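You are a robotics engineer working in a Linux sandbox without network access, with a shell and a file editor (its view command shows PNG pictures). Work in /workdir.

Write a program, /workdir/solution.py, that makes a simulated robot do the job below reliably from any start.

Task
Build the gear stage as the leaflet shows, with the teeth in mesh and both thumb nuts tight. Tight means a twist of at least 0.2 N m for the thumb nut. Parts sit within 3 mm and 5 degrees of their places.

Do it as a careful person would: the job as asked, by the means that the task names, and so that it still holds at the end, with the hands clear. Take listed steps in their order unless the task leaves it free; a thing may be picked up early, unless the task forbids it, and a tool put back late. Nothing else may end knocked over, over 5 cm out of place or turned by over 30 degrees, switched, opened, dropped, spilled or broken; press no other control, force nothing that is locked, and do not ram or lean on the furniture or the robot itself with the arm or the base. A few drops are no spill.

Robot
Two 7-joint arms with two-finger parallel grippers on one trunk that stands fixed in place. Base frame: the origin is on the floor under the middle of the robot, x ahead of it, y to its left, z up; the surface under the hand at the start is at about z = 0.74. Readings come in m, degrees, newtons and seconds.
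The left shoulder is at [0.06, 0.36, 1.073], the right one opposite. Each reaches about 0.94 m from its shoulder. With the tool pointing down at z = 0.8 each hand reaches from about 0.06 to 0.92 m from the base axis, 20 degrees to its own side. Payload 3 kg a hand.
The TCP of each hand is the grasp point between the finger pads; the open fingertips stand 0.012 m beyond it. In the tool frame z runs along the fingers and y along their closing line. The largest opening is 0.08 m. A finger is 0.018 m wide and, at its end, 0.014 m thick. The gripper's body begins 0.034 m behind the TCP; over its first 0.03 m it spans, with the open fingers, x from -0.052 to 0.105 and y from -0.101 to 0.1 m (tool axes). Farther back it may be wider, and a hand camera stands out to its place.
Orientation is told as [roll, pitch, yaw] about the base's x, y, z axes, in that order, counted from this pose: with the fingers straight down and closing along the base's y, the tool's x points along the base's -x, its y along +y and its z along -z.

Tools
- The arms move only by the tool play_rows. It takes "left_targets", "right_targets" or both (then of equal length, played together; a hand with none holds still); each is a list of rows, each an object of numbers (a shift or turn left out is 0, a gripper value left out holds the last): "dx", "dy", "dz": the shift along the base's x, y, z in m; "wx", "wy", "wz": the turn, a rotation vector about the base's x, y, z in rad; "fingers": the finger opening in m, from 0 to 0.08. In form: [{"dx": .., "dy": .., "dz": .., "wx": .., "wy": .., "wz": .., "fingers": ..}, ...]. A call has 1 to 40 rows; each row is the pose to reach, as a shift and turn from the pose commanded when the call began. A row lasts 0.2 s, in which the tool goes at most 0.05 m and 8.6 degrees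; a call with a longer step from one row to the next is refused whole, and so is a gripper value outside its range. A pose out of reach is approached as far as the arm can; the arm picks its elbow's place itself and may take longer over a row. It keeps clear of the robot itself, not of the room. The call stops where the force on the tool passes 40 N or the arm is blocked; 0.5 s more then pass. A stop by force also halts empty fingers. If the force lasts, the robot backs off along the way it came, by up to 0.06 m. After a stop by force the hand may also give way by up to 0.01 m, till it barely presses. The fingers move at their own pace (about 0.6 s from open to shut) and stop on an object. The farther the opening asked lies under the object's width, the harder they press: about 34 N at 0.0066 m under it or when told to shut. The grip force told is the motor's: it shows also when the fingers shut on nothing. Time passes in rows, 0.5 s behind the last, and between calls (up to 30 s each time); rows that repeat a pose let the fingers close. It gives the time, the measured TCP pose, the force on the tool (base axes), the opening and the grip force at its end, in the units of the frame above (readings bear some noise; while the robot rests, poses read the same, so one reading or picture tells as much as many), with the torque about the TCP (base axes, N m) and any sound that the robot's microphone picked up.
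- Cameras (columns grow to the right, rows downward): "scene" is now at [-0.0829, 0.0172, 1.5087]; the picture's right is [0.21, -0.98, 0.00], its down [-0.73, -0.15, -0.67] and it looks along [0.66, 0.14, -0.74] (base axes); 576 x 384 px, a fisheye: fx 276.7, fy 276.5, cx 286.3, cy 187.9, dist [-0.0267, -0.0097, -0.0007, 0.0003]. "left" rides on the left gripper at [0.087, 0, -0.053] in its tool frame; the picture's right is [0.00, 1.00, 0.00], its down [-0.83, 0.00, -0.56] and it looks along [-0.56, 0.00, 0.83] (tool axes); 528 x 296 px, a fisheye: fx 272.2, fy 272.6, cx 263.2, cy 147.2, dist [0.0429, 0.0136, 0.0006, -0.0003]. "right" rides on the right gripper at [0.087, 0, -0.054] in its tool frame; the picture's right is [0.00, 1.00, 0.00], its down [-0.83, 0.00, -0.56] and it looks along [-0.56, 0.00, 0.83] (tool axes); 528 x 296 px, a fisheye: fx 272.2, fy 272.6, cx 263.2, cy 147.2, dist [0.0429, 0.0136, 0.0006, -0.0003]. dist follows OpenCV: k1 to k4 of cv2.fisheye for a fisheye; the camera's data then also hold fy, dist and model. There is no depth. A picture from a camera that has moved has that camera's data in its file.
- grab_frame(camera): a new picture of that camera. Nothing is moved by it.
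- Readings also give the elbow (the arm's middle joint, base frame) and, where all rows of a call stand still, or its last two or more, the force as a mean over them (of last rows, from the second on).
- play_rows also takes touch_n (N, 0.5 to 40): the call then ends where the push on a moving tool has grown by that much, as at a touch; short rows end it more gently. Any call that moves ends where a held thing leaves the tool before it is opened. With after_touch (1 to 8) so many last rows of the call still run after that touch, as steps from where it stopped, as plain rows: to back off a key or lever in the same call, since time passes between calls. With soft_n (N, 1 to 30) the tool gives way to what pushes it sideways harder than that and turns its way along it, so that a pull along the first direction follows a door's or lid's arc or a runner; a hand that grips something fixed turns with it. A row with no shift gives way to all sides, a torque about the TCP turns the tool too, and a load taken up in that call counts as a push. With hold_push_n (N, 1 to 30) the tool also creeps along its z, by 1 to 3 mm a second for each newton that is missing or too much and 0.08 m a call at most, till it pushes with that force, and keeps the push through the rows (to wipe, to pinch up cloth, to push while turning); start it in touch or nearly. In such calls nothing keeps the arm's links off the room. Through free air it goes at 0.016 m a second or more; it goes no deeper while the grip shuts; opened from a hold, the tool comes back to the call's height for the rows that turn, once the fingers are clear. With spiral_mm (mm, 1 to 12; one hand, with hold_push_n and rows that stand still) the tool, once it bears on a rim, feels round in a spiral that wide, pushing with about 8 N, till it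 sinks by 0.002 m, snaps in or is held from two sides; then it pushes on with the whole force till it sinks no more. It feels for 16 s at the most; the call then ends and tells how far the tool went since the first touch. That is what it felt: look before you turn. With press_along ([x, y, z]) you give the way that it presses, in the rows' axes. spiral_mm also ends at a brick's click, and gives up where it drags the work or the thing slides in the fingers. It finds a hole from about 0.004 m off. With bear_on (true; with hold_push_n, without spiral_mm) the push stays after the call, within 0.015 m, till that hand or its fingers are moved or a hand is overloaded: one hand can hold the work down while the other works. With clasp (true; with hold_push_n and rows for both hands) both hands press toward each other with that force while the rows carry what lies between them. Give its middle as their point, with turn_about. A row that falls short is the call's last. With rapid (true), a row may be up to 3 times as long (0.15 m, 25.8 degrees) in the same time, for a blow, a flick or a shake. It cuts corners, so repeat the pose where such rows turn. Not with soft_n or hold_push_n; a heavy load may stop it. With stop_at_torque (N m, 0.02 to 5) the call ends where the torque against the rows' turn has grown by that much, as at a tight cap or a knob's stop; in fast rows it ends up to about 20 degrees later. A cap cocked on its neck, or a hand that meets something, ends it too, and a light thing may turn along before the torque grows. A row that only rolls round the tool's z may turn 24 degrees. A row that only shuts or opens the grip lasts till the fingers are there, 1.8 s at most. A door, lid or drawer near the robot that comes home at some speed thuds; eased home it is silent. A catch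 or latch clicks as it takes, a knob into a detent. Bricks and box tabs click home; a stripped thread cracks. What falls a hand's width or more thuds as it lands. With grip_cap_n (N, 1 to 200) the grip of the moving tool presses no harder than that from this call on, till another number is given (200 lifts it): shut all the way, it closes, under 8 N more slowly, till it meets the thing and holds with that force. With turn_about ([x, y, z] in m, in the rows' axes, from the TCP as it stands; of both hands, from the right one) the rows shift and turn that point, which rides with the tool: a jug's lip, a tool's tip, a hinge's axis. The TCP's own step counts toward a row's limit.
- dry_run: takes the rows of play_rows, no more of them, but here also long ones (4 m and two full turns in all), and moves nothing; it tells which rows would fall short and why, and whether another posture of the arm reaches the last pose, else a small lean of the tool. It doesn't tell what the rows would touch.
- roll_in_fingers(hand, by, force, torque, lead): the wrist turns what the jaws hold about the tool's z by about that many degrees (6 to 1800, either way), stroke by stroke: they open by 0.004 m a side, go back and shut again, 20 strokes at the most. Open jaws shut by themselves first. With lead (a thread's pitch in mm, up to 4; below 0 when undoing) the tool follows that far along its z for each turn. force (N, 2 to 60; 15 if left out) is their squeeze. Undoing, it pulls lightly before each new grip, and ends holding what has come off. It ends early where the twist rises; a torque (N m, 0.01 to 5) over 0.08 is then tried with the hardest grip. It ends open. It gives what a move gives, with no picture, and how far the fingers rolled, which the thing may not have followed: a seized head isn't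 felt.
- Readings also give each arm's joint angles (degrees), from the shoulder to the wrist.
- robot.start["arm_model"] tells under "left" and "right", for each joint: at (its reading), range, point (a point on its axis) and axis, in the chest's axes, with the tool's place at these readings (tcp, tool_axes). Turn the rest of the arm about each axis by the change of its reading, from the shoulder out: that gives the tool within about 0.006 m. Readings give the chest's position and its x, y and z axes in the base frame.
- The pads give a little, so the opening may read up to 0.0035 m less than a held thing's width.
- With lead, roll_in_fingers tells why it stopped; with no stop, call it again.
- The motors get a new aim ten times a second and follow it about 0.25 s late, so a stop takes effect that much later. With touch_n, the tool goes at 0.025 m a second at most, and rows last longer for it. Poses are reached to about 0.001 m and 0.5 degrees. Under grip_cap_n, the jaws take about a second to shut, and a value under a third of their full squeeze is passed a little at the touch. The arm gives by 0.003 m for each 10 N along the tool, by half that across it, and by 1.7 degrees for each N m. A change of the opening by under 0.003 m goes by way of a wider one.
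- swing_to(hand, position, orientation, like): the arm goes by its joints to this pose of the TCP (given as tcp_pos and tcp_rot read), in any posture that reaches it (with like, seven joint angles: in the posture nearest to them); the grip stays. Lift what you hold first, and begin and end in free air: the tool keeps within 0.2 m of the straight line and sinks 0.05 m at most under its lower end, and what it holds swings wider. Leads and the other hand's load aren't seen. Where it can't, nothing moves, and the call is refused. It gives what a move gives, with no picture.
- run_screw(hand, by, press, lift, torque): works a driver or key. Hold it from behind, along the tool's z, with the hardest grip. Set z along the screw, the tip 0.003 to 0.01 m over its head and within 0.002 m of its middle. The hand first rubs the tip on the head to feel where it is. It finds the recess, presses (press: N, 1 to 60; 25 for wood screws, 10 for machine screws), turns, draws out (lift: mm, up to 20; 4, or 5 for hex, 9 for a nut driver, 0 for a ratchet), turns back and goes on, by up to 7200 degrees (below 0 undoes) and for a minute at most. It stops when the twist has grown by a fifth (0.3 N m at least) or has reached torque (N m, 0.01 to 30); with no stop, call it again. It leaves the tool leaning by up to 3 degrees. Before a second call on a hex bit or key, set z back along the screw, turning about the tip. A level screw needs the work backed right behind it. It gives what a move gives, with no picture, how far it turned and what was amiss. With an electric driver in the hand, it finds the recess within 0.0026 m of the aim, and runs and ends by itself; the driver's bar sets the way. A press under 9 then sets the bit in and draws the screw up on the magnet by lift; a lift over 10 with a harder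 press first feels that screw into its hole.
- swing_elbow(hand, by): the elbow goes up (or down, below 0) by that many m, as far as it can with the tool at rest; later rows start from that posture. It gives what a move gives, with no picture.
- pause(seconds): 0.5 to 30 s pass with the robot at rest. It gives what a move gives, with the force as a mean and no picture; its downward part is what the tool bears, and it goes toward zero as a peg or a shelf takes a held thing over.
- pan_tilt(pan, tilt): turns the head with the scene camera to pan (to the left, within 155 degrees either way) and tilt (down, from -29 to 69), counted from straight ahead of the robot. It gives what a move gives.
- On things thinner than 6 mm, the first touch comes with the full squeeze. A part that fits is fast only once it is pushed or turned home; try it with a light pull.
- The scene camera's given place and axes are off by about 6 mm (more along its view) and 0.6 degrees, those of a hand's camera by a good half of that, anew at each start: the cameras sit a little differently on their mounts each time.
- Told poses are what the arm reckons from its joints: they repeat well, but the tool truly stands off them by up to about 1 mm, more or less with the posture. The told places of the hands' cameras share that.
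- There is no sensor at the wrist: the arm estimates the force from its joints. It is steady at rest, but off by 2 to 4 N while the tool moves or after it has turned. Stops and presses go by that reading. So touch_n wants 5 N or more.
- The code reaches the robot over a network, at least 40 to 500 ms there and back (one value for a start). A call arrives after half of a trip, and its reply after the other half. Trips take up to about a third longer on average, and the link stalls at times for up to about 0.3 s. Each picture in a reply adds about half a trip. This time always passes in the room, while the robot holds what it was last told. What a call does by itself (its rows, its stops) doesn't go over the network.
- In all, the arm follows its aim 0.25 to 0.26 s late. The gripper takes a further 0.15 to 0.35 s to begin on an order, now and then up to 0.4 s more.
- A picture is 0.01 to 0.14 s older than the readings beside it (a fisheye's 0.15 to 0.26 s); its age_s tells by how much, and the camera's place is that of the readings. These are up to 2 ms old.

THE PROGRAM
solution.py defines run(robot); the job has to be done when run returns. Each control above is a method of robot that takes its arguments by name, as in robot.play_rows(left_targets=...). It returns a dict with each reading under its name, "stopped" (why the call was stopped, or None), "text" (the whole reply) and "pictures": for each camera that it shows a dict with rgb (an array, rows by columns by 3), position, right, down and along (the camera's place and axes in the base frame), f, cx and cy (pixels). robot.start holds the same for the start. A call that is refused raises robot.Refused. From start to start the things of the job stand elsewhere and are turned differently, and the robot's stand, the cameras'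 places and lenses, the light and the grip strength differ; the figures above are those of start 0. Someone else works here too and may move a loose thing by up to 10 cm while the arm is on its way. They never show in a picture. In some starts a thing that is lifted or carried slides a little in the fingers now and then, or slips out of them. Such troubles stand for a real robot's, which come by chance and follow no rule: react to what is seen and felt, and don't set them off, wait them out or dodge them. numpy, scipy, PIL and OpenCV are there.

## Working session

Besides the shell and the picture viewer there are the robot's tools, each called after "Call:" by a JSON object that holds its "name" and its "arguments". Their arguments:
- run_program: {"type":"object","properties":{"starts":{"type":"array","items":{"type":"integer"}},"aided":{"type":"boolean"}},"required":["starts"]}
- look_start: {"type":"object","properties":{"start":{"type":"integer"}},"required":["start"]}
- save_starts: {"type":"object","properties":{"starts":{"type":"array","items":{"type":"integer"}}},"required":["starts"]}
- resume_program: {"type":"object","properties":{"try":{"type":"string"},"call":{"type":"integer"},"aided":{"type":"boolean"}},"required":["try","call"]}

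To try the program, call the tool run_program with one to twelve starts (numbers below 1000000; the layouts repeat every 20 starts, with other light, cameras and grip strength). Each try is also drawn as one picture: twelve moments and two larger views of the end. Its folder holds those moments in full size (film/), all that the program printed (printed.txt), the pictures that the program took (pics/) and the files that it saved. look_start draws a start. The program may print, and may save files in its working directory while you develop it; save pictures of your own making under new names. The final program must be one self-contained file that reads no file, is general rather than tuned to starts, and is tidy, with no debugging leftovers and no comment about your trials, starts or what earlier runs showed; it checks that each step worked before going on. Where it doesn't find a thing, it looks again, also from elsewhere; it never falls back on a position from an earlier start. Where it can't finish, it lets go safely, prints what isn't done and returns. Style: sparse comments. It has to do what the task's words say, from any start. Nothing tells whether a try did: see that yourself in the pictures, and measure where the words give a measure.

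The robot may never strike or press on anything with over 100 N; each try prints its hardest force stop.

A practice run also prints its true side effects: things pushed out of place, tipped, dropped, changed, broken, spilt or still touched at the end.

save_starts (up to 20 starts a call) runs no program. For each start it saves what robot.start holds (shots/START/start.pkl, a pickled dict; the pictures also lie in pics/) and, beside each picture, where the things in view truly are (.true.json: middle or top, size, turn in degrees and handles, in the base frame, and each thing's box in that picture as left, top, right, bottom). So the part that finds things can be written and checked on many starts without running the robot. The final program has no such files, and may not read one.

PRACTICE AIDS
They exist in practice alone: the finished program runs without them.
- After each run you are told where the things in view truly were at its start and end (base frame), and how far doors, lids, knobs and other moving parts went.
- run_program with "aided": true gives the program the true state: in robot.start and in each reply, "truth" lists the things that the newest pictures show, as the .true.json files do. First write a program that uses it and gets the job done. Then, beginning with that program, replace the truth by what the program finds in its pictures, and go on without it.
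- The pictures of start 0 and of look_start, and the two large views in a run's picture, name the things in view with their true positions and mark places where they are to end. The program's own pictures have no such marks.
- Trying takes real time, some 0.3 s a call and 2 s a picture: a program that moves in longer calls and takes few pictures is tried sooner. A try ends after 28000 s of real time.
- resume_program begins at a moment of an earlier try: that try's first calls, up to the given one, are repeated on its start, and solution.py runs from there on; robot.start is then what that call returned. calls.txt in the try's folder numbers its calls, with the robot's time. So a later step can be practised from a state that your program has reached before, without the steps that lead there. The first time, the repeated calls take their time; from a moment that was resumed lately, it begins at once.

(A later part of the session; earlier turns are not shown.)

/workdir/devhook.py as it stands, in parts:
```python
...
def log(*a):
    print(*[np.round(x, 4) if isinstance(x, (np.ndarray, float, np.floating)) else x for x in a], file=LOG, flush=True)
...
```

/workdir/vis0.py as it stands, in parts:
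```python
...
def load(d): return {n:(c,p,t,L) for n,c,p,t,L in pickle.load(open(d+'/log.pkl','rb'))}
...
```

```bash
cd /workdir; cat src/g_plan.py; cat src/a_geom.py
```

```text
Part = collections.namedtuple("Part", "kind frame score")
Hold = collections.namedtuple("Hold", "kind frame width plain")
Grasp = collections.namedtuple("Grasp", "cost hold opening pose")
SPINS = np.arange(0, 360, 15.0)
OPEN_HAND = np.vstack([COARSE_BODY, finger_skin(0.0, 0.08)[::3]])
LAYING_PITCHES = np.arange(-26, 46, 2.0)
LAYING_AXES = tool_axes(np.outer(LAYING_PITCHES, (0, 1, 0)))

# How much wider than a part the fingers open, and what each gap costs.
GAPS = {0.014: 0.0, 0.007: 0.25}

# Looks as (slant of the line of sight, pitch of the tool, distance), the best first.
NEAR_LOOKS = ((32, 0, 0.17), (24, 0, 0.18), (42, 0, 0.19), (15, 20, 0.19), (48, -15, 0.2), (32, 0, 0.23), (58, -22, 0.25))
FAR_LOOKS = ((22, 12, 0.27), (32, 0, 0.27), (8, 22, 0.27), (42, -8, 0.3), (52, -18, 0.34))


class Bench:
    """Where the board, the plate that lies loose on it, the leaflet and the parts are."""

    def __init__(self, kit, leaflet):
        self.board, self.plate, self.leaflet, self.loose, self.built = kit, kit, leaflet, [], []

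    def fixtures(self):
        return plate_solids(self.plate) + holder_solids(self.board)

    def prints(self):
        return [Box(self.plate, (*LABEL, PLATE_RIM), (0.008, 0.02, 0)),
                Box(self.board, (*LETTERING, BOARD_TOP), (0.009, 0.047, 0))]

    def mounted(self):
        return [solid for kind, seat in self.built for solid in solids_of(kind, self.plate.times(seat))]

    def parts(self, but=None, kinds=KINDS):
        loose = [part for part in self.loose if part is not but and part.kind in kinds]
        return self.mounted() + [solid for part in loose for solid in solids_of(part.kind, part.frame)]

    def solids(self, but=None, margin=LEAFLET_MARGIN):
        return self.fixtures() + self.parts(but) + leaflet_solids(self.leaflet, margin)

    def relief(self, kind, but=None):
        """What a part of that kind may rest on; a pin can roll under the bar, and the bar can push parts aside."""
        fixed, parts = ground_solids(self.board)[1:] + self.fixtures(), self.parts(but, SHAPES if kind == "pin" else KINDS)
        return Relief(self.board, fixed + self.mounted(), parts) if kind == "bar" else Relief(self.board, fixed + parts)


def choose(costs, room, enough, least, patience=400):
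    """The index of the best trade between a cost and the room that is left (or None), and what it costs in all."""
    best, best_cost = None, np.inf
    for index in np.argsort(costs)[:patience]:
        if costs[index] >= best_cost:
            break
        have = room(index)
        cost = costs[index] + (1 - min(have / enough, 1)) ** 2
        if have >= least and cost < best_cost:
            best, best_cost = index, cost
    return best, best_cost


def route(hand, bench, goal, skin):
    """Corner poses of a free way: up as little as will do, across (drawn back from the leaflet if need be) and down."""
    solids, start = bench.solids(), (hand.pos, hand.angles)

    def room(corners):
        poses = corners[:1] + [pose for a, b in zip(corners, corners[1:]) for pose in between(a, b, 0.015, 10)]
        tools = Frame([pos for pos, _ in poses], tool_axes([angles for _, angles in poses]))
        if np.isinf(hand.strain(tools[2:-2])).any():
            return -1.0
        return min(clearance(points, solids, 0.02) for points in tools.out(skin))

    def over(pose, z, back=0.0):
        """The pose, raised till the skin is above that height."""
        height = max(pose[0][2], z - (skin @ tool_axes(pose[1])[2]).min())
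        return np.append(pose[0][:2], height) - back * bench.leaflet.axes[:, 0], pose[1]

    def way(corners):
        return [b for a, b in zip([start] + corners, corners + [goal]) if not np.allclose(np.hstack(a), np.hstack(b))] or [goal]

    clear, (low, margin) = TABLE_Z + STUD_TOP + 0.025, (0.07, 0.02) if skin is OPEN_HAND else (0.045, 0.012)
    for z in np.arange(TABLE_Z + low, clear, 0.012):
        corners = [over(start, z), over(goal, z)]
        if room(corners) >= margin:
            return way(corners)
    best, best_room = None, -np.inf
    for z, (first, last) in itertools.product((clear, 1.03), sorted(itertools.product((0, 0.07, 0.15, 0.25), repeat=2), key=sum)):
        corners = [over(start, z), over(start, z, first), over(goal, z, last), over(goal, z)]
        have = room(corners)
        if have > best_room:
            best, best_room = corners, have
        if have >= min(0.015, room(corners[:1]), room(corners[-1:])) - 0.001 and have > 0:
            break
    return way(best)


def viewpoint(hand, bench, point, looks, taken=(), but=None, heading=None):
    """A pose with a free look at the point, from another side than the views taken."""
    slant, pitch, distance = np.repeat(looks, len(SPINS), 0).T
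    yaw, solids = np.tile(SPINS, len(looks)), bench.solids(but)
    rays = Rotation.from_euler("yz", np.column_stack([-slant, yaw]), degrees=True).apply(-UP)
    cameras, axes = point - rays * distance[:, None], tool_axes(np.column_stack([0 * yaw, pitch, yaw]))
    tools = Frame(cameras - axes @ CAMERA_PLACE, axes)
    angles, costs = hand.stances(tools)
    costs += 0.04 * (np.arange(len(yaw)) // len(SPINS))
    if heading is not None:
        costs += np.abs(angles[:, 2] - heading) / 200
    for view in taken:
        costs += np.clip(40 - np.degrees(np.arccos(np.clip(rays @ unit(point - view.camera.pos), -1, 1))), 0, None) / 20
    sights = point + raised(circle(0.009, sides=5), 0.004) - rays[:, None, None] * np.arange(0.012, 0.13, 0.006)[:, None, None]
    costs += 0.8 * np.any([solid.distance(sights) < 0 for solid in solids], (0, 2)).mean(1)
    solids = bench.solids() + [Box(bench.board, (0, 0, 0), (2, 2, 0.04))]
    best, _ = choose(costs, lambda i: clearance(tools[i].out(OPEN_HAND), solids), 0.025, 0.008)
    if best is None:
        raise Trouble(f"the {hand.side} hand has no free look at {np.round(point, 2)}")
    return tools.pos[best], angles[best]


def plain_holds(kind):
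    """Holds from above, with the fingers along the part's axis."""
    height, width = GRIPS[kind]
    if kind == "bar":
        return [Hold(kind, Frame((x, 0, height + dz), TOOL_DOWN @ yawed(90)), width, True)
                for x in (0, 0.021, -0.021) for dz in (0, 0.0035)]
    return [Hold(kind, Frame((0, 0, height + dz), TOOL_DOWN), width, True) for dz in (0, 0.002)]


@functools.lru_cache(None)
def leaning_holds(kind, on_side, most_lean=20, most_drop=0.0015):
    """Holds at an angle from which the part can be set on its foot or on its side; with costs."""
    radius, bottom, top, _ = max(SHAPES[kind][0])
    line = np.outer(np.linspace(bottom, top, 11), UP)
    holds, costs = [], []
    for lean, (x, z) in itertools.product(np.arange(-180, 180, 7.5), grid((0, 0.005), (0.006, 0.005), 0.002)):
        frame = Frame((x, 0, z), turn((0, np.radians(lean), 0)) @ TOOL_DOWN).times(Frame(-line[5]))
        x, _, z = frame.out(line).T
        cover = np.clip(np.min([0.009 - np.abs(x), 0.011 - z, z + 0.008], 0) / 0.003, 0, 1).mean()
        hold = Hold(kind, frame, 2 * radius, False)
        _, left, drop = laying(hold, on_side)
        if cover > 0.25 and left < most_lean and drop < most_drop:
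            holds.append(hold)
            costs.append(1.5 - cover + left / 40 + max(drop, -0.002) * 100)
    return holds, costs


def pin_holds(leans, places):
    """Holds across a lying pin, so far from its middle and as deep in the pads as the ground allows; with costs."""
    holds, costs = [], []
    for lean, depth, along in itertools.product(leans, (0.0042, 0.007), places):
        axes = turn((0, np.radians(lean), 0)) @ TOOL_DOWN
        down = axes[:, 0] * np.sign(axes[2, 0])
        pos = down * (np.abs(down) @ (0.009, 0, 0.012) - depth) - along * axes[:, 2]
        holds.append(Hold("pin", Frame(pos, axes), GRIPS["pin"][1], False))
        costs.append(abs(lean - leans[0]) / 400 + 30 * (abs(along - places[0]) - depth))
    return holds, costs


def end_holds(kind):
    """Holds by both ends, for a part that has rolled against something; with costs."""
    places = grid((0, 0.005), (0.007, 0.005), 0.001)
    holds = [Hold(kind, Frame((x, 0, z), turn((np.pi / 2, 0, 0))), 2 * HALVES[kind], False) for x, z in places]
    return holds, 150 * np.linalg.norm(places, axis=1)


def laying(hold, on_side):
    """The tool's pitch to set a held part down, the degrees it then still leans, and how far it would drop."""
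    left = np.abs(lean_of(LAYING_AXES @ hold.frame.axis) - 90 * on_side)
    best = (left + 0.01 * np.abs(LAYING_PITCHES)).argmin()
    up = LAYING_AXES[best, 2]
    drop = (hold.frame.out(RIMS[hold.kind]) @ up).min() - (corners((-0.009, 0, 0), (0.009, 0, 0.012)) @ up).min()
    return LAYING_PITCHES[best], left[best], drop


def spun(kind, frame):
    """The frames that a part's symmetry makes of one."""
    return frame.times(Frame((0, 0, 0), yawed(SPINS[::12] if kind == "bar" else SPINS))).axes


def hand_room(tool, width, gap, solids, ground):
    """The room round a hand that comes straight down to a pose, with the fingers a gap wider than the part."""
    points = tool.out(hand_skin(round(width, 4), gap))
    if clearance(points, ground, 0.002) < 0.0006:
        return -1.0
    room = clearance(points, solids, 0.01)
    for rise in (0.012, 0.03, 0.06, 0.11) if room > 0 else ():
        room = min(room, clearance(points[::3] + rise * UP, solids, 0.01))
    return room


@functools.lru_cache(None)
def hand_skin(width, gap):
    return np.vstack([BODY, finger_skin(width, min(width + gap, 0.08))])


def plan_grasp(hand, bench, part, holds, costs, margin=LEAFLET_MARGIN):
    """The best grasp of a loose part with one of the holds, or None."""
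    kind, frame = part.kind, part.frame
    if kind == "bar":
        ends = [frame]
    else:
        ends = [Frame(frame.pos, axes_along(sign * frame.axis)) for sign in ((1,) if len(SHAPES[kind][0]) > 1 else (1, -1))]
    axes = np.concatenate([spun(kind, end) for end in ends])
    index = np.repeat(np.arange(len(holds)), len(axes))
    held = Frame([hold.frame.pos for hold in holds], [hold.frame.axes for hold in holds])
    tools = Frame(frame.pos, np.tile(axes, (len(holds), 1, 1))).times(held.inverse()[index])
    relief, steep = bench.relief("pin", part), lean_of(-tools.axis) < 56
    tools, index, half = tools[steep], index[steep], holds[0].width / 2
    for skin in corners((-0.009, -half, 0), (0.009, half, 0.012)), hand_skin(round(holds[0].width, 4), min(GAPS))[::23]:
        points = tools.out(skin)
        clear = (points[..., 2] > relief.under(points)[..., 0] - 0.001).all(1)
        tools, index = tools[clear], index[clear]
    if not len(index):
        return None
    angles, strains = hand.stances(tools)
    totals = np.concatenate([strains + np.array(costs)[index] + np.abs(angles[:, 0]) / 100 + extra for extra in GAPS.values()])
    solids, ground, count = bench.solids(part, margin), ground_solids(bench.board), len(index)
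    gaps = list(GAPS)
    best, cost = choose(totals, lambda i: hand_room(tools[i % count], holds[0].width, gaps[i // count], solids, ground),
                        0.007, 0.0005, 2500)
    if best is None:
        return None
    hold = holds[index[best % count]]
    return Grasp(cost, hold, hold.width + gaps[best // count], (tools.pos[best % count], angles[best % count]))


def plan_seating(hand, bench, hold, seat):
    """The best pose that puts a held part at a frame in sight of the camera, as (position, angles), or None."""
    tools = Frame(seat.pos, spun(hold.kind, seat)).times(hold.frame.inverse())
    angles, costs = hand.stances(tools)
    solids, ground = bench.solids(), ground_solids(bench.board)
    sights = np.linspace(tools.out([CAMERA_PLACE])[:, 0], seat.pos, 12)[:8]
    costs += 0.3 * np.any([solid.distance(sights) < 0.006 for solid in solids], (0, 1))
    best, _ = choose(costs, lambda i: hand_room(tools[i], hold.width, 0.01, solids, ground), 0.01, -0.0005)
    return None if best is None else (tools.pos[best], angles[best])


def plan_laying(hand, bench, hold, on_side, hands):
    """A pose that sets a held part on a free spot of the board where it can be gripped anew, as (position, angles), or None."""
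    pitch = laying(hold, on_side)[0]
    spots = bench.board.out(raised(grid((BOARD_X, 0), np.subtract(BOARD_HALF, 0.04), 0.02), BOARD_TOP))
    solids, relief = bench.solids(), bench.relief(hold.kind)
    low, high = (np.min([solid.distance(spots + z * UP) for solid in solids], 0) for z in (0.01, 0.07))
    low -= np.abs(RIMS[hold.kind][:, ::2]).max()
    remote = sum(other.strain(Frame(spots, TOOL_DOWN)).clip(0, 1) for other in hands)
    cramped = 20 * np.clip(0.04 - low, 0, None) + (12 if on_side else 4) * np.clip(0.14 - high, 0, None)
    axes = tool_axes([(0, pitch, yaw) for yaw in SPINS])
    skin = np.vstack([hold.frame.out(RIMS[hold.kind]), hand_skin(round(hold.width, 4), 0.014)])
    lift = -(skin @ axes[0, 2]).min() * UP - axes @ hold.frame.pos * (1, 1, 0)
    tools = Frame((spots[:, None] + lift).reshape(-1, 3), np.tile(axes, (len(spots), 1, 1)))
    angles, costs = hand.stances(tools)
    costs += np.repeat(np.where(low > 0.01, cramped + remote, np.inf), len(SPINS)) + np.linalg.norm(tools.pos - hand.pos, axis=1)

    def room(index):
        left = tools[index].times(hold.frame)
        have = min(hand_room(tools[index], hold.width, 0.014, solids, []), clearance(left.out(RIMS[hold.kind]), solids, 0.01))
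        if not on_side or have < 0.003:
            return have
        lying = Frame([left.pos], [axes_along(unit(left.axis * (1, 1, 0)))])
        relief.settle(hold.kind, lying)
        grasp = plan_grasp(hand, bench, Part(hold.kind, lying[0], 1.0), *next(ranked_holds(hold.kind, 90)))
        return min(have, np.interp(grasp.cost if grasp else np.inf, (1.3, 2.3), (0.01, 0.003)))

    best, _ = choose(costs, room, 0.01, 0.003, 100)
    return None if best is None else (tools.pos[best], angles[best])


def ranked_holds(kind, lean):
    """Sets of holds, the best first: plain ones, those that let the part be righted, those that at least get it out."""
    if lean < 45:
        yield plain_holds(kind), 0.3 * np.arange(6)
    if kind == "pin":
        yield pin_holds((45, 52.5, -67.5), (0.015, 0.012, 0.018, 0.021))
        yield pin_holds((90, -90, 75, -75), np.arange(0, 0.025, 0.001))
    elif kind != "bar":
        yield leaning_holds(kind, lean > 115)
        yield leaning_holds(kind, True, 60, 0.005)
    if 45 < lean < 135 and kind != "bar":
        yield *end_holds(kind), -0.003


def choose_grasp(hand, bench, part):
    """The best grasp of a part, if possible one with which it comes out freely; or None."""
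    first = None
    for holds in ranked_holds(part.kind, lean_of(part.frame.axis)):
        grasp = plan_grasp(hand, bench, part, *holds)
        if grasp and way_out(bench, grasp.hold, Frame(grasp.pose[0], tool_axes(grasp.pose[1])), part)[1] > -0.002:
            return grasp
        first = first or grasp
    return first


def shoves(bench, bar):
    """Pushes of the bar, sideways or lengthwise, as (point of contact, steps, cost); at most loose parts may be in its way."""
    frame, fixed = bar.frame, bench.fixtures() + bench.mounted() + leaflet_solids(bench.leaflet)
    along = unit(frame.axes[:, 1] * (1, 1, 0))
    across = np.cross(UP, along)
    sideways = across, across * (np.abs(across @ frame.axes) @ BAR_HALF), (0.02, 0.035, 0.05)
    lengthwise = along, frame.axes[:, 1] * BAR_HALF[1], (0.05, 0.1, 0.15, 0.19)
    for (way, face, lengths), sign in itertools.product((sideways, lengthwise), (1, -1)):
        for length in lengths:
            steps = np.outer(np.linspace(0, length, int(length / 0.008)), sign * way)
            swept = (frame.out(RIMS["bar"]) + steps[:, None]).reshape(-1, 3) + 0.002 * UP
            if clearance(swept, fixed) > -0.003:
                yield frame.pos - sign * face, steps, length + (clearance(swept, bench.parts(bar)) < -0.003)


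def plan_shove(hand, bench, bar):
    """For a bar that cannot be gripped where it lies: a pose of the shut fingers next to it and a push into the open; or None."""
    solids, relief, skin = bench.solids(bar), bench.relief("bar", bar), hand_skin(0.0, 0.0)
    tips, plans = box_skin((-0.009, -0.0145, 0.012), (0.009, 0.0145, 0.012), 0.003), []
    heading = np.degrees(np.arctan2(-bar.frame.axes[0, 1], bar.frame.axes[1, 1]))
    for contact, steps, cost in shoves(bench, bar):
        way, there = unit(steps[-1]), Frame([bar.frame.pos + steps[-1]], [yawed(heading)])
        relief.settle("bar", there)
        grasp = plan_grasp(hand, bench, bar._replace(frame=there[0]), *next(ranked_holds("bar", 0)))
        cost += min(grasp.cost, 1) if grasp else 2.5 - 6 * np.linalg.norm(steps[-1])
        for yaw, pitch, aside in itertools.product((0, 180), (0, 12, 24, -12), (0, 0.008, -0.008)):
            axes = tool_axes((0, pitch, heading + yaw))
            ends = tips @ axes.T
            pos = contact - ends.mean(0) - (0.003 + np.ptp(ends @ way) / 2) * way + aside * np.cross(UP, way)
            height = max(relief.under(pos + ends + steps[:, None])[..., 1].max() + 0.0015, contact[2] - 0.004)
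            pos[2] = height - ends[:, 2].min()
            plans += [(pos, axes, steps, cost + abs(pitch) / 100 + 20 * abs(aside))] if height < contact[2] + 0.001 else []
    if not plans:
        return None
    pos, axes, steps, costs = zip(*plans)
    angles, strains = hand.stances(Frame(pos, axes))

    def room(i):
        down = hand_room(Frame(pos[i], axes[i]), 0.0, 0.0, solids, ground_solids(bench.board))
        return down if down < 0 else min(down, *(clearance(skin @ axes[i].T + pos[i] + step, solids, 0.01) for step in steps[i]))

    best, _ = choose(strains + costs, room, 0.005, 0.001)
    return None if best is None else ((pos[best], angles[best]), steps[best][-1])


def way_out(bench, hold, tool, part=None):
    """A step aside that lets a part just gripped rise clear of what stands by it or over it, and the room it then has."""
    points = tool.out(np.vstack([hold.frame.out(RIMS[hold.kind]), finger_skin(hold.width, hold.width)]))
    solids = [solid for solid in bench.solids(part, -0.003) if solid.distance(points).min() > -0.003]

    def room(step):
        return min(clearance(points + step + rise * UP, solids, 0.003) for rise in (0.003, 0.006, 0.01, 0.015, 0.025))

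    def free(step):
        skin = np.vstack([points, tool.out(COARSE_BODY)])
        return min(clearance(skin + share * step, solids, 0.003) for share in np.linspace(0.1, 1, 10)) > -0.0015

    best = np.zeros(3)
    for reach in (0.004, 0.015, 0.03, 0.045, 0.06) if room(best) < 0.002 else ():
        step = max([step for step in raised(circle(reach, sides=12), 0.001) if free(step)] + [best], key=room)
        best = step if room(step) > room(best) + 0.001 else best
        if room(best) > (-0.001 if reach < 0.01 else 0.002):
            break
    return best, room(best)
"""Builds the gear stage of the leaflet: pins, gears, spacers, bridge bar and thumb nuts."""
import collections
import copy
import functools
import itertools

import cv2
import numpy as np
from scipy import ndimage
from scipy.spatial.transform import Rotation

UP = np.array([0.0, 0.0, 1.0])
TOOL_DOWN = np.diag([-1.0, 1.0, -1.0])
CAMERA_PLACE = (0.0866, 0.0, -0.0535)

# The kit as it is laid out: origin on the table under the middle of the gear plate, y toward the motor label.
TABLE_Z, TABLE_X, TABLE_HALF = 0.74, 0.19, (0.35, 0.7)
BOARD_TOP, PLATE_RIM, PLATE_TOP, BUSH_TOP, SHOULDER, STUD_TOP = 0.009, 0.021, 0.023, 0.037, 0.070, 0.092
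PIN_TOP, HOLDER_TOP, BAR_REST = 0.081, 0.029, 0.021
BOARD_X, BOARD_HALF, PLATE_HALF = 0.05, (0.14, 0.32), (0.042, 0.108)
AXLES = {"motor": 0.042, "middle": 0.0, "output": -0.042}
STUDS = (0.088, -0.088)
LABEL, LETTERING = (-0.0318, 0.0435), (-0.07, 0.26)
HOLDERS = [(0.135, 0.17), (0.135, 0.22), (0.135, 0.27)]
BAR_X, BAR_HALF = 0.13, (0.014, 0.106, 0.004)
LEAFLET_HALF, LEAFLET_LENGTH, LEAFLET_LEAN, LEAFLET_MARGIN = 0.21, 0.302, np.radians(29), 0.005

# Round parts as tiers of (radius, bottom, top, teeth) about their middle, and the radius of the bore.
SHAPES = {
    "pin": ([(0.005, -0.029, 0.029, 0)], 0.0),
    "pinion": ([(0.016, -0.005, 0.005, 14)], 0.0052),
    "double gear": ([(0.030, -0.0105, -0.0005, 28), (0.016, -0.0005, 0.0105, 14)], 0.0052),
    "output gear": ([(0.030, -0.0105, -0.0005, 28), (0.0115, -0.0005, 0.0105, 0)], 0.0052),
    "short spacer": ([(0.009, -0.0055, 0.0055, 0)], 0.0054),
    "long spacer": ([(0.009, -0.011, 0.011, 0)], 0.0054),
    "nut": ([(0.0087, -0.008, -0.003, 0), (0.0128, -0.003, 0.008, 0)], 0.0041),
}

# For a hold from above: the height of the TCP over the part's middle, and the width between the pads.
GRIPS = {"pin": (0.016, 0.010), "pinion": (0.0085, 0.032), "double gear": (0.013, 0.032), "output gear": (0.013, 0.023),
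         "short spacer": (0.008, 0.018), "long spacer": (0.0065, 0.018), "nut": (0.0075, 0.0256), "bar": (0.006, 0.028)}

# Colours as ranges of log(red / green), log(blue / green) and green.
STEEL, BLACK = ((-0.12, 0.13), (-0.22, 0.12), (45, 255)), ((-0.15, 0.15), (-0.2, 0.2), (0, 78))
COLOURS = {
    "pin": STEEL, "nut": STEEL, "short spacer": BLACK, "long spacer": BLACK,
    "pinion": ((0.0, 0.6), (-1.8, -0.5), (10, 255)),
    "double gear": ((-0.1, 0.15), (-0.3, 0.05), (55, 255)),
    "output gear": ((-1.4, -0.36), (0.33, 1.4), (0, 255)),
    "bar": ((0.55, 1.6), (-1.8, -0.25), (0, 255)),
    "board": ((-0.36, -0.08), (0.0, 0.26), (40, 180)),
}


def unit(v):
    v = np.asarray(v, float)
    return v / (np.linalg.norm(v, axis=-1, keepdims=True) + 1e-12)


def turn(rotvec):
    return Rotation.from_rotvec(rotvec).as_matrix()


def yawed(degrees):
    return turn(np.multiply.outer(np.radians(degrees), UP))


def tool_axes(angles):
    """Tool axes for (roll, pitch, yaw) in degrees."""
    return Rotation.from_euler("xyz", angles, degrees=True).as_matrix() @ TOOL_DOWN


def lean_of(axis):
    return np.degrees(np.arccos(np.clip(axis[..., 2], -1, 1)))


def axes_along(z):
    """Right-handed axes whose third is z and whose second is level."""
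    y = unit(np.cross(UP, z)) if abs(z[2]) < 0.99999 else np.array([0.0, 1.0, 0.0])
    return np.column_stack([np.cross(y, z), y, z])


def grid(middle, half, step=0.004):
    x, y = np.meshgrid(*(np.arange(-h, h + step / 2, step) for h in np.broadcast_to(half, 2)))
    return np.column_stack([x.ravel(), y.ravel()]) + middle[:2]


def raised(xy, z):
    return np.column_stack([xy, np.full(len(xy), z)])


class Frame:
    """A place with axes, or a stack of them."""

    def __init__(self, pos, axes=np.eye(3)):
        self.pos, self.axes = np.array(pos, float), np.array(axes, float)

    def __getitem__(self, index):
        return Frame(self.pos[index], self.axes[index])

    def out(self, points):
        moved = np.asarray(points, float) @ self.axes.swapaxes(-1, -2)
        return moved + (self.pos if self.pos.ndim == 1 else self.pos[:, None])

    def into(self, points):
        return (np.asarray(points, float) - self.pos) @ self.axes

    def times(self, other):
        return Frame(self.pos + (self.axes @ other.pos[..., None])[..., 0], self.axes @ other.axes)

    def inverse(self):
        back = self.axes.swapaxes(-1, -2)
        return Frame(-(back @ self.pos[..., None])[..., 0], back)

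    def nudged(self, change):
        """Shifted and turned by (x, y, z, rotation vector), both along the outer axes."""
        change = np.asarray(change, float)
        return Frame(self.pos + change[..., :3], turn(change[..., 3:6]) @ self.axes)

    @property
    def axis(self):
        return self.axes[..., 2]

    @property
    def yaw(self):
        return float(np.degrees(np.arctan2(self.axes[1, 0], self.axes[0, 0])))
```

```bash
cd /workdir; grep -n "#51[0-9]\|#52[0-7]\|#54[3-9]" runs/038_start134/log.txt | cut -c1-520; cat devhook.py
```

```text
718:   #510 pic 75 right
719:   #511 t995 r  [0.2917, -0.0294, 0.8786] [0.4, -22.1, -0.7] 0.08 [1.8, 0.5, 0.9] q3 -9.5 ez 1.3929 
720:   #512 t996 r  [0.2919, -0.0296, 0.8783] [0.3, -22.0, -0.4] 0.08 [1.8, 0.7, 1.0] q3 -9.6 ez 1.3929 
721:   #513 pic 76 right
725:   #514 t998 r  [0.2982, -0.062, 0.8407] [0.5, 0.1, -0.3] 0.08 [1.6, 0.7, 1.5] q3 -10.9 ez 1.3861 
726:   #515 t1000 r  [0.2982, -0.0617, 0.8408] [0.3, -0.1, -0.4] 0.08 [1.0, 1.7, -0.1] q3 -11.0 ez 1.3861 
727:   #516 pic 77 right
728:   #517 t1003 r  [0.3011, -0.0646, 0.8409] [0.1, 0.2, 90.1] 0.08 [0.4, 1.4, -1.0] q3 -5.3 ez 1.386 
729:   #518 pic 78 right
734:   #519 t1009 r  [0.2929, -0.0597, 0.8273] [0.3, -30.0, -2.7] 0.04 [1.5, 2.7, 0.6] q3 -24.8 ez 1.3252 
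735:   #520 t1010 r  [0.2931, -0.0598, 0.827] [0.2, -29.8, -2.5] 0.04 [1.6, 2.0, 0.9] q3 -24.4 ez 1.325 
736:   #521 t1011 r  [0.2937, -0.0602, 0.7873] [0.2, -29.8, -2.6] 0.04 [1.0, 2.2, 0.9] q3 -37.6 ez 1.279 
737:   #522 t1014 r {'touch_n': 8} [0.2938, -0.0593, 0.7574] [0.2, -29.8, -2.5] 0.04 [1.8, -2.2, -0.8] q3 -41.0 ez 1.233 
738:   #523 t1016 r  [0.2939, -0.0594, 0.7575] [0.2, -29.8, -2.5] 0.0245 [1.5, -1.9, -0.4] q3 -41.0 ez 1.233 
739:   #524 t1018 r  [0.2935, -0.0599, 0.8143] [0.2, -29.8, -2.5] 0.0245 [-0.5, -0.6, -2.4] q3 -25.5 ez 1.3158 
740:   #525 t1020 r  [0.3533, -0.1629, 0.8195] [0.1, 5.9, -1.5] 0.0245 [1.1, -1.2, 1.0] q3 27.4 ez 1.3179 right hand out of reach, approached as far as the arm can: row 5 (row 5: joint 5, 6 at its end (1 is at the shoulder); short by 0.003 m and 1.0 degrees)
742:   #526 t1021 r  [0.3521, -0.164, 0.8266] [0.5, 5.4, -1.5] 0.0245 [1.5, -0.9, -0.9] q3 28.3 ez 1.3238 right hand out of reach, approached as far as the arm can: row 1 (row 1: joint 5, 6 at its end (1 is at the shoulder); short by 0.01 m and 1.0 degrees)
743:   #527 t1022 r  [0.3551, -0.1685, 0.831] [0.6, 5.4, -1.5] 0.0245 [-0.4, -1.1, 0.1] q3 28.7 ez 1.3259 right hand out of reach, approached as far as the arm can: row 1 (row 1: joint 5, 6 at its end (1 is at the shoulder); short by 0.01 m and 0.0 degrees)
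760:   #543 t1042 r  [0.3897, -0.2197, 0.8687] [3.7, 0.1, 2.9] 0.0245 [-0.3, -0.9, -1.0] q3 39.5 ez 1.35 right hand out of reach, approached as far as the arm can: row 1 (row 1: joint 5, 6 at its end (1 is at the shoulder); short by 0.004 m and 4.0 degrees)
761:   #544 t1043 r  [0.3896, -0.2197, 0.8687] [3.7, 0.1, 2.9] 0.0355 [0.2, -1.2, -0.4] q3 39.5 ez 1.35 heard: thud
762:   #545 t1045 r  [0.3855, -0.2552, 0.8793] [3.6, -0.4, 2.9] 0.0355 [0.3, -1.1, -0.5] q3 45.1 ez 1.36 right hand out of reach, approached as far as the arm can: row 2 (row 2: joint 5, 6 at its end (1 is at the shoulder); short by 0.038 m and 1.0 degrees)


import pickle, time, traceback, resource
LOG, PICS = open("log.txt", "w"), []
def log(*a):
    print(*[np.round(x, 4) if isinstance(x, (np.ndarray, float, np.floating)) else x for x in a], file=LOG, flush=True)
np.set_printoptions(suppress=True, linewidth=200)
TRUTH, NAMES = {}, {'pinion': 'brass pinion', 'nut': 'thumb nut', 'pin': 'axle pin', 'bar': 'bridge bar'}
def truth_of(kind, pos):
    T = [t for t in TRUTH.get('now') or [] if t['name'] == NAMES.get(kind, kind)]
    if not T: return ''
    t = min(T, key=lambda t: np.linalg.norm(t['centre'] - pos))
    return 'err %s tilt %s' % (np.round((pos - t['centre']) * 1e3, 1), t['tilt'])
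class Spy:
    def __init__(s, r): s.r, s.start, s.Refused, s.n, s.t, s.last = r, r.start, r.Refused, 0, 0, r.start
    def __getattr__(s, name):
        def call(**k):
            s.n += 1; out = getattr(s.r, name)(**k); s.t = out.get('t', s.t)
            if name == 'grab_frame':
                TRUTH['now'] = out.get('truth'); side = k['camera']
                PICS.append(('%d' % s.n, side, out['pictures'][side], out.get('truth'), {a: b for a, b in s.last.items() if a not in ('pictures', 'text', 'truth', 'arm_model')}))
                log('   #%d pic %d %s' % (s.n, len(PICS) - 1, side))
            else:
                s.last = out; side = k.get('hand') or ('left' if 'left_targets' in k else 'right')
                opts = {a: b for a, b in k.items() if 'targets' not in a}; extra = [l for l in out['text'].split('\n') if not l.startswith(('t:', 'left_', 'right_', 'chest', 'head', 'left joints', 'right joints', 'stops so far'))]
                log('   #%d t%.0f' % (s.n, s.t), side[0], opts or '', *[out[side + '_' + a] for a in ('tcp_pos', 'tcp_rot', 'opening', 'ft_force')], 'q3', out[side + '_joint angles'][2], 'ez', out[side + '_elbow'][2], ' | '.join(extra)[:400])
            return out
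        return call
def spy(owner, name, show):
    f = owner[name] if isinstance(owner, dict) else getattr(owner, name)
    def g(*a, **k):
        t = time.process_time(); r = f(*a, **k); log(name.upper(), *show(r, *a), 'cpu %.1f' % (time.process_time() - t)); return r
    owner.__setitem__(name, g) if isinstance(owner, dict) else setattr(owner, name, g)
def pt(p): return '%s %.2f %s lean %.0f %s' % (p.kind, p.score, np.round(p.frame.pos, 4), lean_of(p.frame.axis), truth_of(p.kind, p.frame.pos))
GL = globals()
spy(GL, 'locate', lambda r, *a: (r[0], r[1].pos, r[1].yaw))
spy(GL, 'calibrate', lambda r, v, k: (r[0], r[1].pos, r[1].yaw, 'mount', (v[0].eye.mount.pos - v[0].eye.told.pos) * 1e3, truth_of('gear plate', r[1].pos), MOUNTS.__setitem__(len(MOUNTS), (v[0].eye.mount.pos, v[0].eye.mount.axes, r[1].pos, r[1].axes))))
MOUNTS = {}
spy(Finder, 'scan', lambda r, s, kind, *a: (kind, *['\n      ' + pt(p) for p in r]))
spy(GL, 'choose_grasp', lambda g, h, b, p: (h.side, p.kind) + ((g.cost, g.hold.plain, g.hold.frame.pos, g.opening, *g.pose) if g else (None,)))
spy(GL, 'fit_held', lambda r, kind, v, h: (kind, r[0], (r[1].pos - h.pos) * 1e3, 'tip %.1f' % np.degrees(np.arccos(min(1, r[1].axis @ h.axis))), truth_of(kind, v.tool.out(r[1].pos))))
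spy(GL, 'fit_standing', lambda r, kind, v, f: (kind, len(v), r[0], (r[1].pos - f.pos) * 1e3, truth_of(kind, r[1].pos)))
_follow = Builder.follow_plate
def follow(s, view):
    views, kit = [view.without(s.bench.parts() + solids_of(s.hold.kind, view.tool.times(s.hold.frame)))], s.bench.plate
    score, fit = fit_level(PLATE_OUTLINE, views, kit, 0.003)
    log('KIT', score, float(borne_out(PLATE_OUTLINE, views, kit[None], 0)[0]), (fit.pos - kit.pos) * 1e3, fit.yaw - kit.yaw); _follow(s, view)
Builder.follow_plate = follow
spy(Builder, 'turn_nut', lambda r, s, d, *a: (d, r))
spy(Finder, 'find_plate', lambda r, s: (s.bench.plate.pos, s.bench.plate.yaw))
_astray = Hand.astray
def astray(s, limit):
    r = _astray(s, limit)
    if r and limit > 0.001: log('OFFSET', (s.tool.pos - s.pos) * 1e3, np.abs(s.tool.axes - tool_axes(s.angles)).max())
    return r
Hand.astray = astray
_attempt = Builder.attempt
def attempt(s, kind, seats):
    log('ATTEMPT', kind, 't', s.robot.t)
    try: r = _attempt(s, kind, seats)
    except Trouble as e: log('TROUBLE', kind, e); raise
    log('DONE' if r else 'AGAIN', kind); return r
Builder.attempt = attempt
_build = Builder.build
def build(s):
    try: _build(s)
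    except Exception as e:
        log('FAILED', traceback.format_exc() if not isinstance(e, (Stuck, Trouble)) else e); raise
Builder.build = build
_run = run
def run(robot):
    r = Spy(robot)
    try: _run(r)
    except Exception: log(traceback.format_exc()); print(traceback.format_exc()[-600:])
    print('t %.0f calls %d pics %d cpu %.0f mem %d' % (r.t, r.n, len(PICS), time.process_time(), resource.getrusage(0).ru_maxrss // 1024))
    pickle.dump((PICS, MOUNTS), open('log.pkl', 'wb'))
```

```bash
cd /workdir; sed -n 100,200p src/h_job.py | head -0; sed -n '175,275p' src/h_job.py; ls runs/038_start134; tail -30 runs/038_start134/calls.txt | cut -c1-200
```

```text
            score, self.plates[self.hand] = calibrate(views, self.bench.plate)
            if score > 0.35:
                return
        raise Stuck("the gear plate is not clearly seen")

    def take_stock(self):
        self.find_kit()
        views = []
        for hand in self.hands[::-1]:
            self.use(hand)
            own = self.overview(0)
            self.calibrate(own)
            views += [view.without([]) for view in own]
        bench = self.bench
        bench.board = bench.plate = self.plates[self.hand]
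        bench.leaflet = fit_level(LEAFLET_OUTLINE, views, bench.leaflet, 0.004)[1]
        self.note([Part("pin", bench.board.times(seat), 1.0) for seat in HOLDER_SEATS], 3)
        self.note([Part("bar", bench.board.times(seat_of("bar", (BAR_X, 0), BAR_REST)), 1.0)], 1)
        spots = self.table_spots()
        spots = spots[bench.fixtures()[0].distance(raised(spots, TABLE_Z + 0.01)) > 0.005]
        for kind, count in (("output gear", 1), ("double gear", 1), ("pinion", 1), ("short spacer", 3), ("nut", 2)):
            self.note(self.scan(kind, views, spots, count + 2), count)

    def find_plate(self):
        """Looks where the plate is now, first from afar and then from close by."""
        def looks(kinds, count):
            views = []
            for _ in range(count):
                views.append(self.look_at(bench.plate.out((0, 0, PLATE_TOP)), kinds, views))
            return views

        self.use(self.handiest(self.bench.plate.pos))
        bench, known = self.bench, self.bench.plate
        outline = BRIDGED_OUTLINE if "bar" in dict(bench.built) else PLATE_OUTLINE
        score, plate = locate(outline, PLATE_PROBES, looks(FAR_LOOKS, 2), known.pos, 0.12)
        self.shift_plate(plate if score > 0.5 else known)
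        views = [view.without(bench.parts()) for view in looks(NEAR_LOOKS, 3)]
        score, plate = fit_level(PLATE_OUTLINE, views, bench.plate, 0.003)
        self.shift_plate(plate if score > 0.3 else known)

    def table_spots(self):
        spots = self.bench.board.out(raised(grid((TABLE_X - 0.07, 0), np.subtract(TABLE_HALF, (0.074, 0.1))), 0.015))
        local = self.bench.leaflet.into(spots)
        leans = tool_axes([(0, pitch, 0) for pitch in (0, -22, 45)])
        reached = np.isfinite([hand.strain(Frame(spots, axes)) for hand in self.hands for axes in leans])
        return spots[((local[:, 0] < 0) | (np.abs(local[:, 1]) > LEAFLET_HALF)) & reached.any(0), :2]

    def note(self, parts, count):
        """Keeps all as hints, and the likely ones as things in the way."""
        self.hints = parts + self.hints
        self.bench.loose += [part for rank, part in enumerate(parts) if rank < count or part.score > SEEN]

    def forget(self, part):
        self.hints = [other for other in self.hints if other is not part]
        self.bench.loose = [other for other in self.bench.loose if other is not part]

    def sockets(self, kind):
        """The frames at which a part of that kind could stand in a hole or on a pin or stud."""
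        def stack(y):
            return [(name, seat) for name, seat in self.bench.built if abs(seat.pos[1] - y) < 0.001]

        if kind in ("pin", "bar", "nut"):
            seats = [seat for seat in dict(STEPS)[kind] if kind == "bar" or not stack(seat.pos[1])]
        else:
            feet = {y: max([BUSH_TOP] + [seat.pos[2] + HALVES[name] for name, seat in stack(y) if name != "pin"])
                    for y in AXLES.values()}
            seats = [seat_of(kind, (0, y), foot) for y, foot in {**feet, **dict.fromkeys(STUDS, SHOULDER)}.items()]
        return [*map(self.bench.plate.times, seats), *map(self.bench.board.times, HOLDER_SEATS if kind == "pin" else ())]

    def scan(self, kind, views, spots, most, close=False):
        """New parts of the kind's family near the spots, the likeliest first."""
        bench = self.bench
        relief, found = bench.relief(kind), []
        others = bench.fixtures()[1:] + bench.parts() if kind == "pin" or not close else []
        others += [] if close else bench.prints() + leaflet_solids(bench.leaflet)[:1]
        masked = [view.without(others) for view in views]
        refuted = [part.frame.pos for part in self.refuted if part.kind in family(kind) and not close]
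        tries = most + min(len(refuted), 6)
        for name in family(kind):
            for score, frame in search(name, masked, relief, spots, tries):
                found.append(Part(name, rested(name, frame, relief), score))
            for frame in self.sockets(name):
                near = showing(views, frame.pos[None])
                taken = any(np.linalg.norm(part.frame.pos - frame.pos) < 0.01 for part in bench.loose)
                if near and not taken and np.linalg.norm(spots - frame.pos[:2], axis=1).min() < 0.005:
                    score, frame = fit_standing(name, near, frame)
                    found += [Part(name, frame, score + 0.05)] if score > least_score(name) + 0.04 else []
        parts = []
        doubts = [sum(np.linalg.norm(pos - part.frame.pos) < 0.02 for pos in refuted) for part in found]
        found = [part._replace(score=part.score * 0.6 ** doubt) for part, doubt in zip(found, doubts)]
        for part in sorted(found, key=lambda part: -part.score):
            if all(np.linalg.norm(part.frame.pos - other.frame.pos) > 0.015 for other in parts):
                parts.append(part)
        return parts[:1 if kind == "bar" else most]

    def look_around(self, kind, point):
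        point = np.append(point[:2], TABLE_Z + 0.015)
        self.use(self.handiest(point))
        views = [self.look_at(point, FAR_LOOKS)]
        views.append(self.look_at(point, FAR_LOOKS, views))
        spots = self.table_spots()
calls.txt
film
film.png
log.pkl
log.txt
pics
printed.txt
solution.py
517 999.9 s grab_frame
518 1003.4 s play_rows
519 1003.7 s grab_frame
520 1008.8 s play_rows
521 1009.9 s play_rows
522 1011.4 s play_rows
523 1014.5 s play_rows
524 1015.9 s play_rows
525 1017.6 s play_rows
526 1019.7 s play_rows
527 1020.7 s play_rows
528 1021.8 s play_rows
529 1022.9 s play_rows
530 1023.9 s play_rows
531 1024.9 s play_rows
532 1026.0 s play_rows
533 1027.1 s play_rows
534 1028.3 s play_rows
535 1029.4 s play_rows
536 1030.6 s play_rows
537 1031.8 s play_rows
538 1033.6 s play_rows
539 1035.7 s play_rows
540 1037.1 s play_rows
541 1038.2 s play_rows
542 1039.5 s play_rows
543 1040.7 s play_rows
544 1041.8 s play_rows
545 1043.3 s play_rows
546 1044.6 s play_rows
```

```bash
cd /workdir; cat > tmp/j134.py <<'E'
import pickle, numpy as np
P, M = pickle.load(open('runs/038_start134/log.pkl','rb'))
for p in P[-22:]:
    r = p[4]; s = p[1]
    print(p[0], s, r[s+'_tcp_pos'], r[s+'_tcp_rot'], r[s+'_joint angles'], r[s+'_elbow'])
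import glob
st = pickle.load(open(sorted(glob.glob('shots/*/start.pkl'))[0],'rb'))
print(st['arm_model'])
E
python3 tmp/j134.py
```

```text
420 right [0.6103, -0.2168, 0.8405] [0.1, 0.0, 75.0] [-7.4, 26.1, 21.5, 122.8, -16.7, 33.8, -48.9] [0.2699, -0.357, 1.323]
422 right [0.6078, -0.2124, 0.8404] [0.0, 0.0, -15.4] [10.2, 24.2, 4.8, 123.5, -3.7, 32.5, 33.0] [0.26, -0.317, 1.328]
436 right [0.3914, 0.2078, 0.8488] [-0.1, -0.1, 29.7] [62.6, 35.2, -3.2, 102.4, 2.5, 42.3, 28.5] [0.1789, -0.1401, 1.284]
438 right [0.3966, 0.2065, 0.849] [-0.1, 0.0, 119.9] [45.9, 36.4, 14.7, 101.8, -12.8, 43.3, -52.7] [0.22, -0.165, 1.2801]
452 right [0.3767, 0.2064, 0.8474] [-0.1, 0.0, 119.6] [45.9, 35.4, 16.1, 104.3, -13.8, 42.2, -50.1] [0.216, -0.1658, 1.2849]
454 right [0.3726, 0.2076, 0.847] [0.1, 0.0, 29.6] [62.1, 34.0, -1.0, 104.8, 1.0, 41.1, 31.0] [0.1761, -0.144, 1.289]
461 right [0.4044, -0.0304, 0.8563] [0.1, -0.1, 29.8] [47.1, 10.9, -3.2, 142.1, 1.5, 26.9, 12.8] [0.1592, -0.2601, 1.368]
466 right [0.404, -0.0297, 0.8638] [0.1, -0.1, 29.9] [49.4, 9.8, -5.3, 142.2, 2.0, 28.0, 12.5] [0.153, -0.2631, 1.371]
468 right [0.5326, -0.0324, 0.8553] [0.1, 0.2, 30.0] [40.9, 23.4, -6.2, 121.8, 4.5, 35.2, 1.6] [0.2179, -0.2349, 1.33]
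471 right [0.5367, -0.0331, 0.8553] [0.1, 0.2, 119.8] [25.8, 23.9, 8.6, 121.2, -6.2, 35.4, -81.0] [0.237, -0.2611, 1.3289]
479 right [0.4041, -0.0299, 0.8637] [0.2, 0.1, 89.9] [35.3, 9.9, 8.2, 142.0, -2.7, 28.4, -44.1] [0.1631, -0.2731, 1.37]
484 right [0.4037, -0.0297, 0.8639] [0.2, 0.0, 89.9] [37.7, 9.8, 5.9, 142.0, -1.8, 28.4, -44.8] [0.1609, -0.2711, 1.3701]
487 right [0.4438, -0.1721, 0.8481] [0.2, 0.1, 90.0] [26.5, 6.3, -0.4, 151.1, 0.0, 22.8, -63.9] [0.164, -0.3091, 1.3779]
489 right [0.4481, -0.1682, 0.848] [0.2, -0.2, 179.8] [16.1, 7.1, 9.7, 150.1, -3.3, 23.2, -151.1] [0.1709, -0.3141, 1.3773]
496 right [0.4038, -0.1176, 0.8691] [0.1, 0.2, 89.9] [34.2, 1.7, 1.0, 152.4, -0.2, 26.0, -54.5] [0.135, -0.3069, 1.3859]
502 right [0.4037, -0.0577, 0.9434] [0.0, 12.2, 89.6] [38.1, 0.0, 5.8, 137.7, -11.1, 51.4, -38.0] [0.12, -0.3028, 1.389]
505 right [0.4581, -0.0153, 0.9386] [0.2, 0.0, -165.2] [32.2, 7.2, 8.8, 131.0, -1.9, 42.0, -152.6] [0.1549, -0.2849, 1.3759]
508 right [0.407, -0.0288, 0.8537] [0.2, 0.0, -165.2] [33.5, 11.8, 9.6, 141.4, -4.7, 27.1, -147.7] [0.1731, -0.269, 1.366]
510 right [0.4048, -0.0333, 0.8537] [0.4, 0.2, 104.8] [46.8, 11.2, -3.2, 142.1, 1.4, 27.2, -62.3] [0.16, -0.2601, 1.3669]
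513 right [0.2919, -0.0296, 0.8783] [0.3, -22.0, -0.4] [63.4, -2.8, -9.6, 157.6, -58.1, 21.3, 108.3] [0.1021, -0.3073, 1.3929]
516 right [0.2982, -0.0617, 0.8408] [0.3, -0.1, -0.4] [62.7, 2.1, -11.0, 159.7, 1.7, 18.0, 50.5] [0.1159, -0.2849, 1.3861]
518 right [0.3011, -0.0646, 0.8409] [0.1, 0.2, 90.1] [56.2, 2.0, -5.3, 159.4, 0.6, 18.8, -39.7] [0.1181, -0.2869, 1.386]
{'left': {'at': [-0.36, -2.49, -0.29, 129.94, -0.03, 52.62, -0.71], 'range': [[-164.0, 164.0], [-99.0, 99.0], [-164.0, 164.0], [6.0, 174.0], [-164.0, 164.0], [-33.0, 179.0], [-209.0, 119.0]], 'point': [[0.06, 0.36, 0.0], [0.06, 0.36, 0.0], [0.0463, 0.3599, 0.3157], [0.1287, 0.3608, 0.3193], [0.4837, 0.3648, 0.1513], [0.4837, 0.3648, 0.1513], [0.5715, 0.3658, 0.0442]], 'axis': [[0.0, 0.0, -1.0], [-0.0063, 1.0, 0.0], [0.0434, 0.0003, -0.9991], [-0.0113, 0.9999, -0.0002], [-0.7938, -0.0088, 0.6081], [-0.011, 0.9999, 0.0002], [0.0013, -0.0002, 1.0]], 'slides': [False, False, False, False, False, False, False], 'tcp': [0.5714, 0.3658, -0.0558], 'tool_axes': [[-1.0, 0.0015, 0.0013], [0.0015, 1.0, 0.0002], [-0.0013, 0.0002, -1.0]]}, 'right': {'at': [24.73, -3.54, 4.51, 127.43, 0.35, 56.0, 29.04], 'range': [[-164.0, 164.0], [-99.0, 99.0], [-164.0, 164.0], [6.0, 174.0], [-164.0, 164.0], [-33.0, 179.0], [-209.0, 119.0]], 'point': [[0.06, -0.36, 0.0], [0.06, -0.36, 0.0], [0.0423, -0.3682, 0.3154], [0.1141, -0.3279, 0.3205], [0.4328, -0.1504, 0.1748], [0.4328, -0.1504, 0.1748], [0.5098, -0.1076, 0.0679]], 'axis': [[0.0, 0.0, 1.0], [-0.4184, 0.9083, 0.0], [-0.0561, -0.0258, 0.9981], [-0.4884, 0.8726, -0.0049], [0.7256, 0.403, -0.5578], [-0.4854, 0.8743, 0.0002], [0.0015, 0.001, -1.0]], 'slides': [False, False, False, False, False, False, False], 'tcp': [0.51, -0.1075, -0.0321], 'tool_axes': [[-1.0, 0.0, -0.0015], [0.0,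 1.0, 0.001], [0.0015, 0.001, -1.0]]}}
```

```bash
cd /workdir; grep -o "joint [0-9, ]* at its end" -r runs/*/log.txt | sort | uniq -c | sort -k2 | awk '{$1=$1};1' | tail -40; echo; grep -c "out of reach" runs/0[23]*/log.txt | grep -v ":0"
```

```text
4 runs/018_start1/log.txt:joint 2, 4 at its end
2 runs/018_start1/log.txt:joint 4 at its end
19 runs/038_start134/log.txt:joint 5, 6 at its end

runs/021_start61/log.txt:28
runs/024_start61/log.txt:5
runs/025_start79/log.txt:1
runs/025_start81/log.txt:3
runs/026_start84/log.txt:2
runs/029_start101/log.txt:3
runs/036_start121/log.txt:3
runs/038_start134/log.txt:20
```

```bash
cd /workdir; cat > tmp/q5.py <<'E'
import pickle, numpy as np, glob, sys
for f in sorted(glob.glob('runs/0[3]*/log.pkl')+glob.glob('runs/029*/log.pkl')):
    P, M = pickle.load(open(f,'rb'))
    Q = np.array([p[4][p[1]+'_joint angles'] for p in P])
    i = np.abs(Q[:,4]).argmax()
    print(f[5:-8], 'max|q5| %.0f (q6 %.0f)  min q6 %.0f  n(|q5|>60) %d' % (Q[i,4], Q[i,5], Q[:,5].min(), (np.abs(Q[:,4])>60).sum()))
    del P
E
python3 tmp/q5.py
```

```text
029_start100 max|q5| -60 (q6 22)  min q6 16  n(|q5|>60) 1
029_start101 max|q5| -52 (q6 57)  min q6 17  n(|q5|>60) 0
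029_start102 max|q5| -44 (q6 18)  min q6 18  n(|q5|>60) 0
029_start106 max|q5| -48 (q6 32)  min q6 20  n(|q5|>60) 0
029_start110 max|q5| -41 (q6 33)  min q6 18  n(|q5|>60) 0
029_start111 max|q5| -41 (q6 18)  min q6 18  n(|q5|>60) 0
030_start103 max|q5| -55 (q6 53)  min q6 17  n(|q5|>60) 0
030_start104 max|q5| -53 (q6 30)  min q6 18  n(|q5|>60) 0
030_start105 max|q5| -53 (q6 24)  min q6 12  n(|q5|>60) 0
030_start107 max|q5| -59 (q6 21)  min q6 12  n(|q5|>60) 0
030_start108 max|q5| -60 (q6 13)  min q6 5  n(|q5|>60) 0
030_start109 max|q5| -53 (q6 24)  min q6 20  n(|q5|>60) 0
032_start109 max|q5| -52 (q6 24)  min q6 23  n(|q5|>60) 0
033_start112 max|q5| -51 (q6 24)  min q6 11  n(|q5|>60) 0
033_start113 max|q5| -63 (q6 14)  min q6 13  n(|q5|>60) 2
033_start114 max|q5| -57 (q6 21)  min q6 16  n(|q5|>60) 0
033_start115 max|q5| -92 (q6 78)  min q6 19  n(|q5|>60) 2
033_start116 max|q5| -65 (q6 54)  min q6 1  n(|q5|>60) 2
033_start117 max|q5| -60 (q6 22)  min q6 21  n(|q5|>60) 0
036_start118 max|q5| -60 (q6 20)  min q6 16  n(|q5|>60) 0
036_start119 max|q5| -66 (q6 10)  min q6 9  n(|q5|>60) 2
036_start120 max|q5| -58 (q6 22)  min q6 20  n(|q5|>60) 0
036_start121 max|q5| -54 (q6 42)  min q6 19  n(|q5|>60) 0
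036_start122 max|q5| -44 (q6 18)  min q6 18  n(|q5|>60) 0
036_start123 max|q5| -58 (q6 22)  min q6 17  n(|q5|>60) 0
037_start124 max|q5| -62 (q6 46)  min q6 18  n(|q5|>60) 1
037_start125 max|q5| -55 (q6 25)  min q6 18  n(|q5|>60) 0
037_start130 max|q5| 52 (q6 55)  min q6 18  n(|q5|>60) 0
037_start132 max|q5| -54 (q6 21)  min q6 12  n(|q5|>60) 0
038_start126 max|q5| -48 (q6 52)  min q6 18  n(|q5|>60) 0
038_start131 max|q5| 53 (q6 40)  min q6 17  n(|q5|>60) 0
038_start134 max|q5| -84 (q6 69)  min q6 18  n(|q5|>60) 7
038_start136 max|q5| -72 (q6 14)  min q6 14  n(|q5|>60) 1
038_start138 max|q5| -54 (q6 22)  min q6 11  n(|q5|>60) 0
038_start139 max|q5| -65 (q6 10)  min q6 5  n(|q5|>60) 1
```

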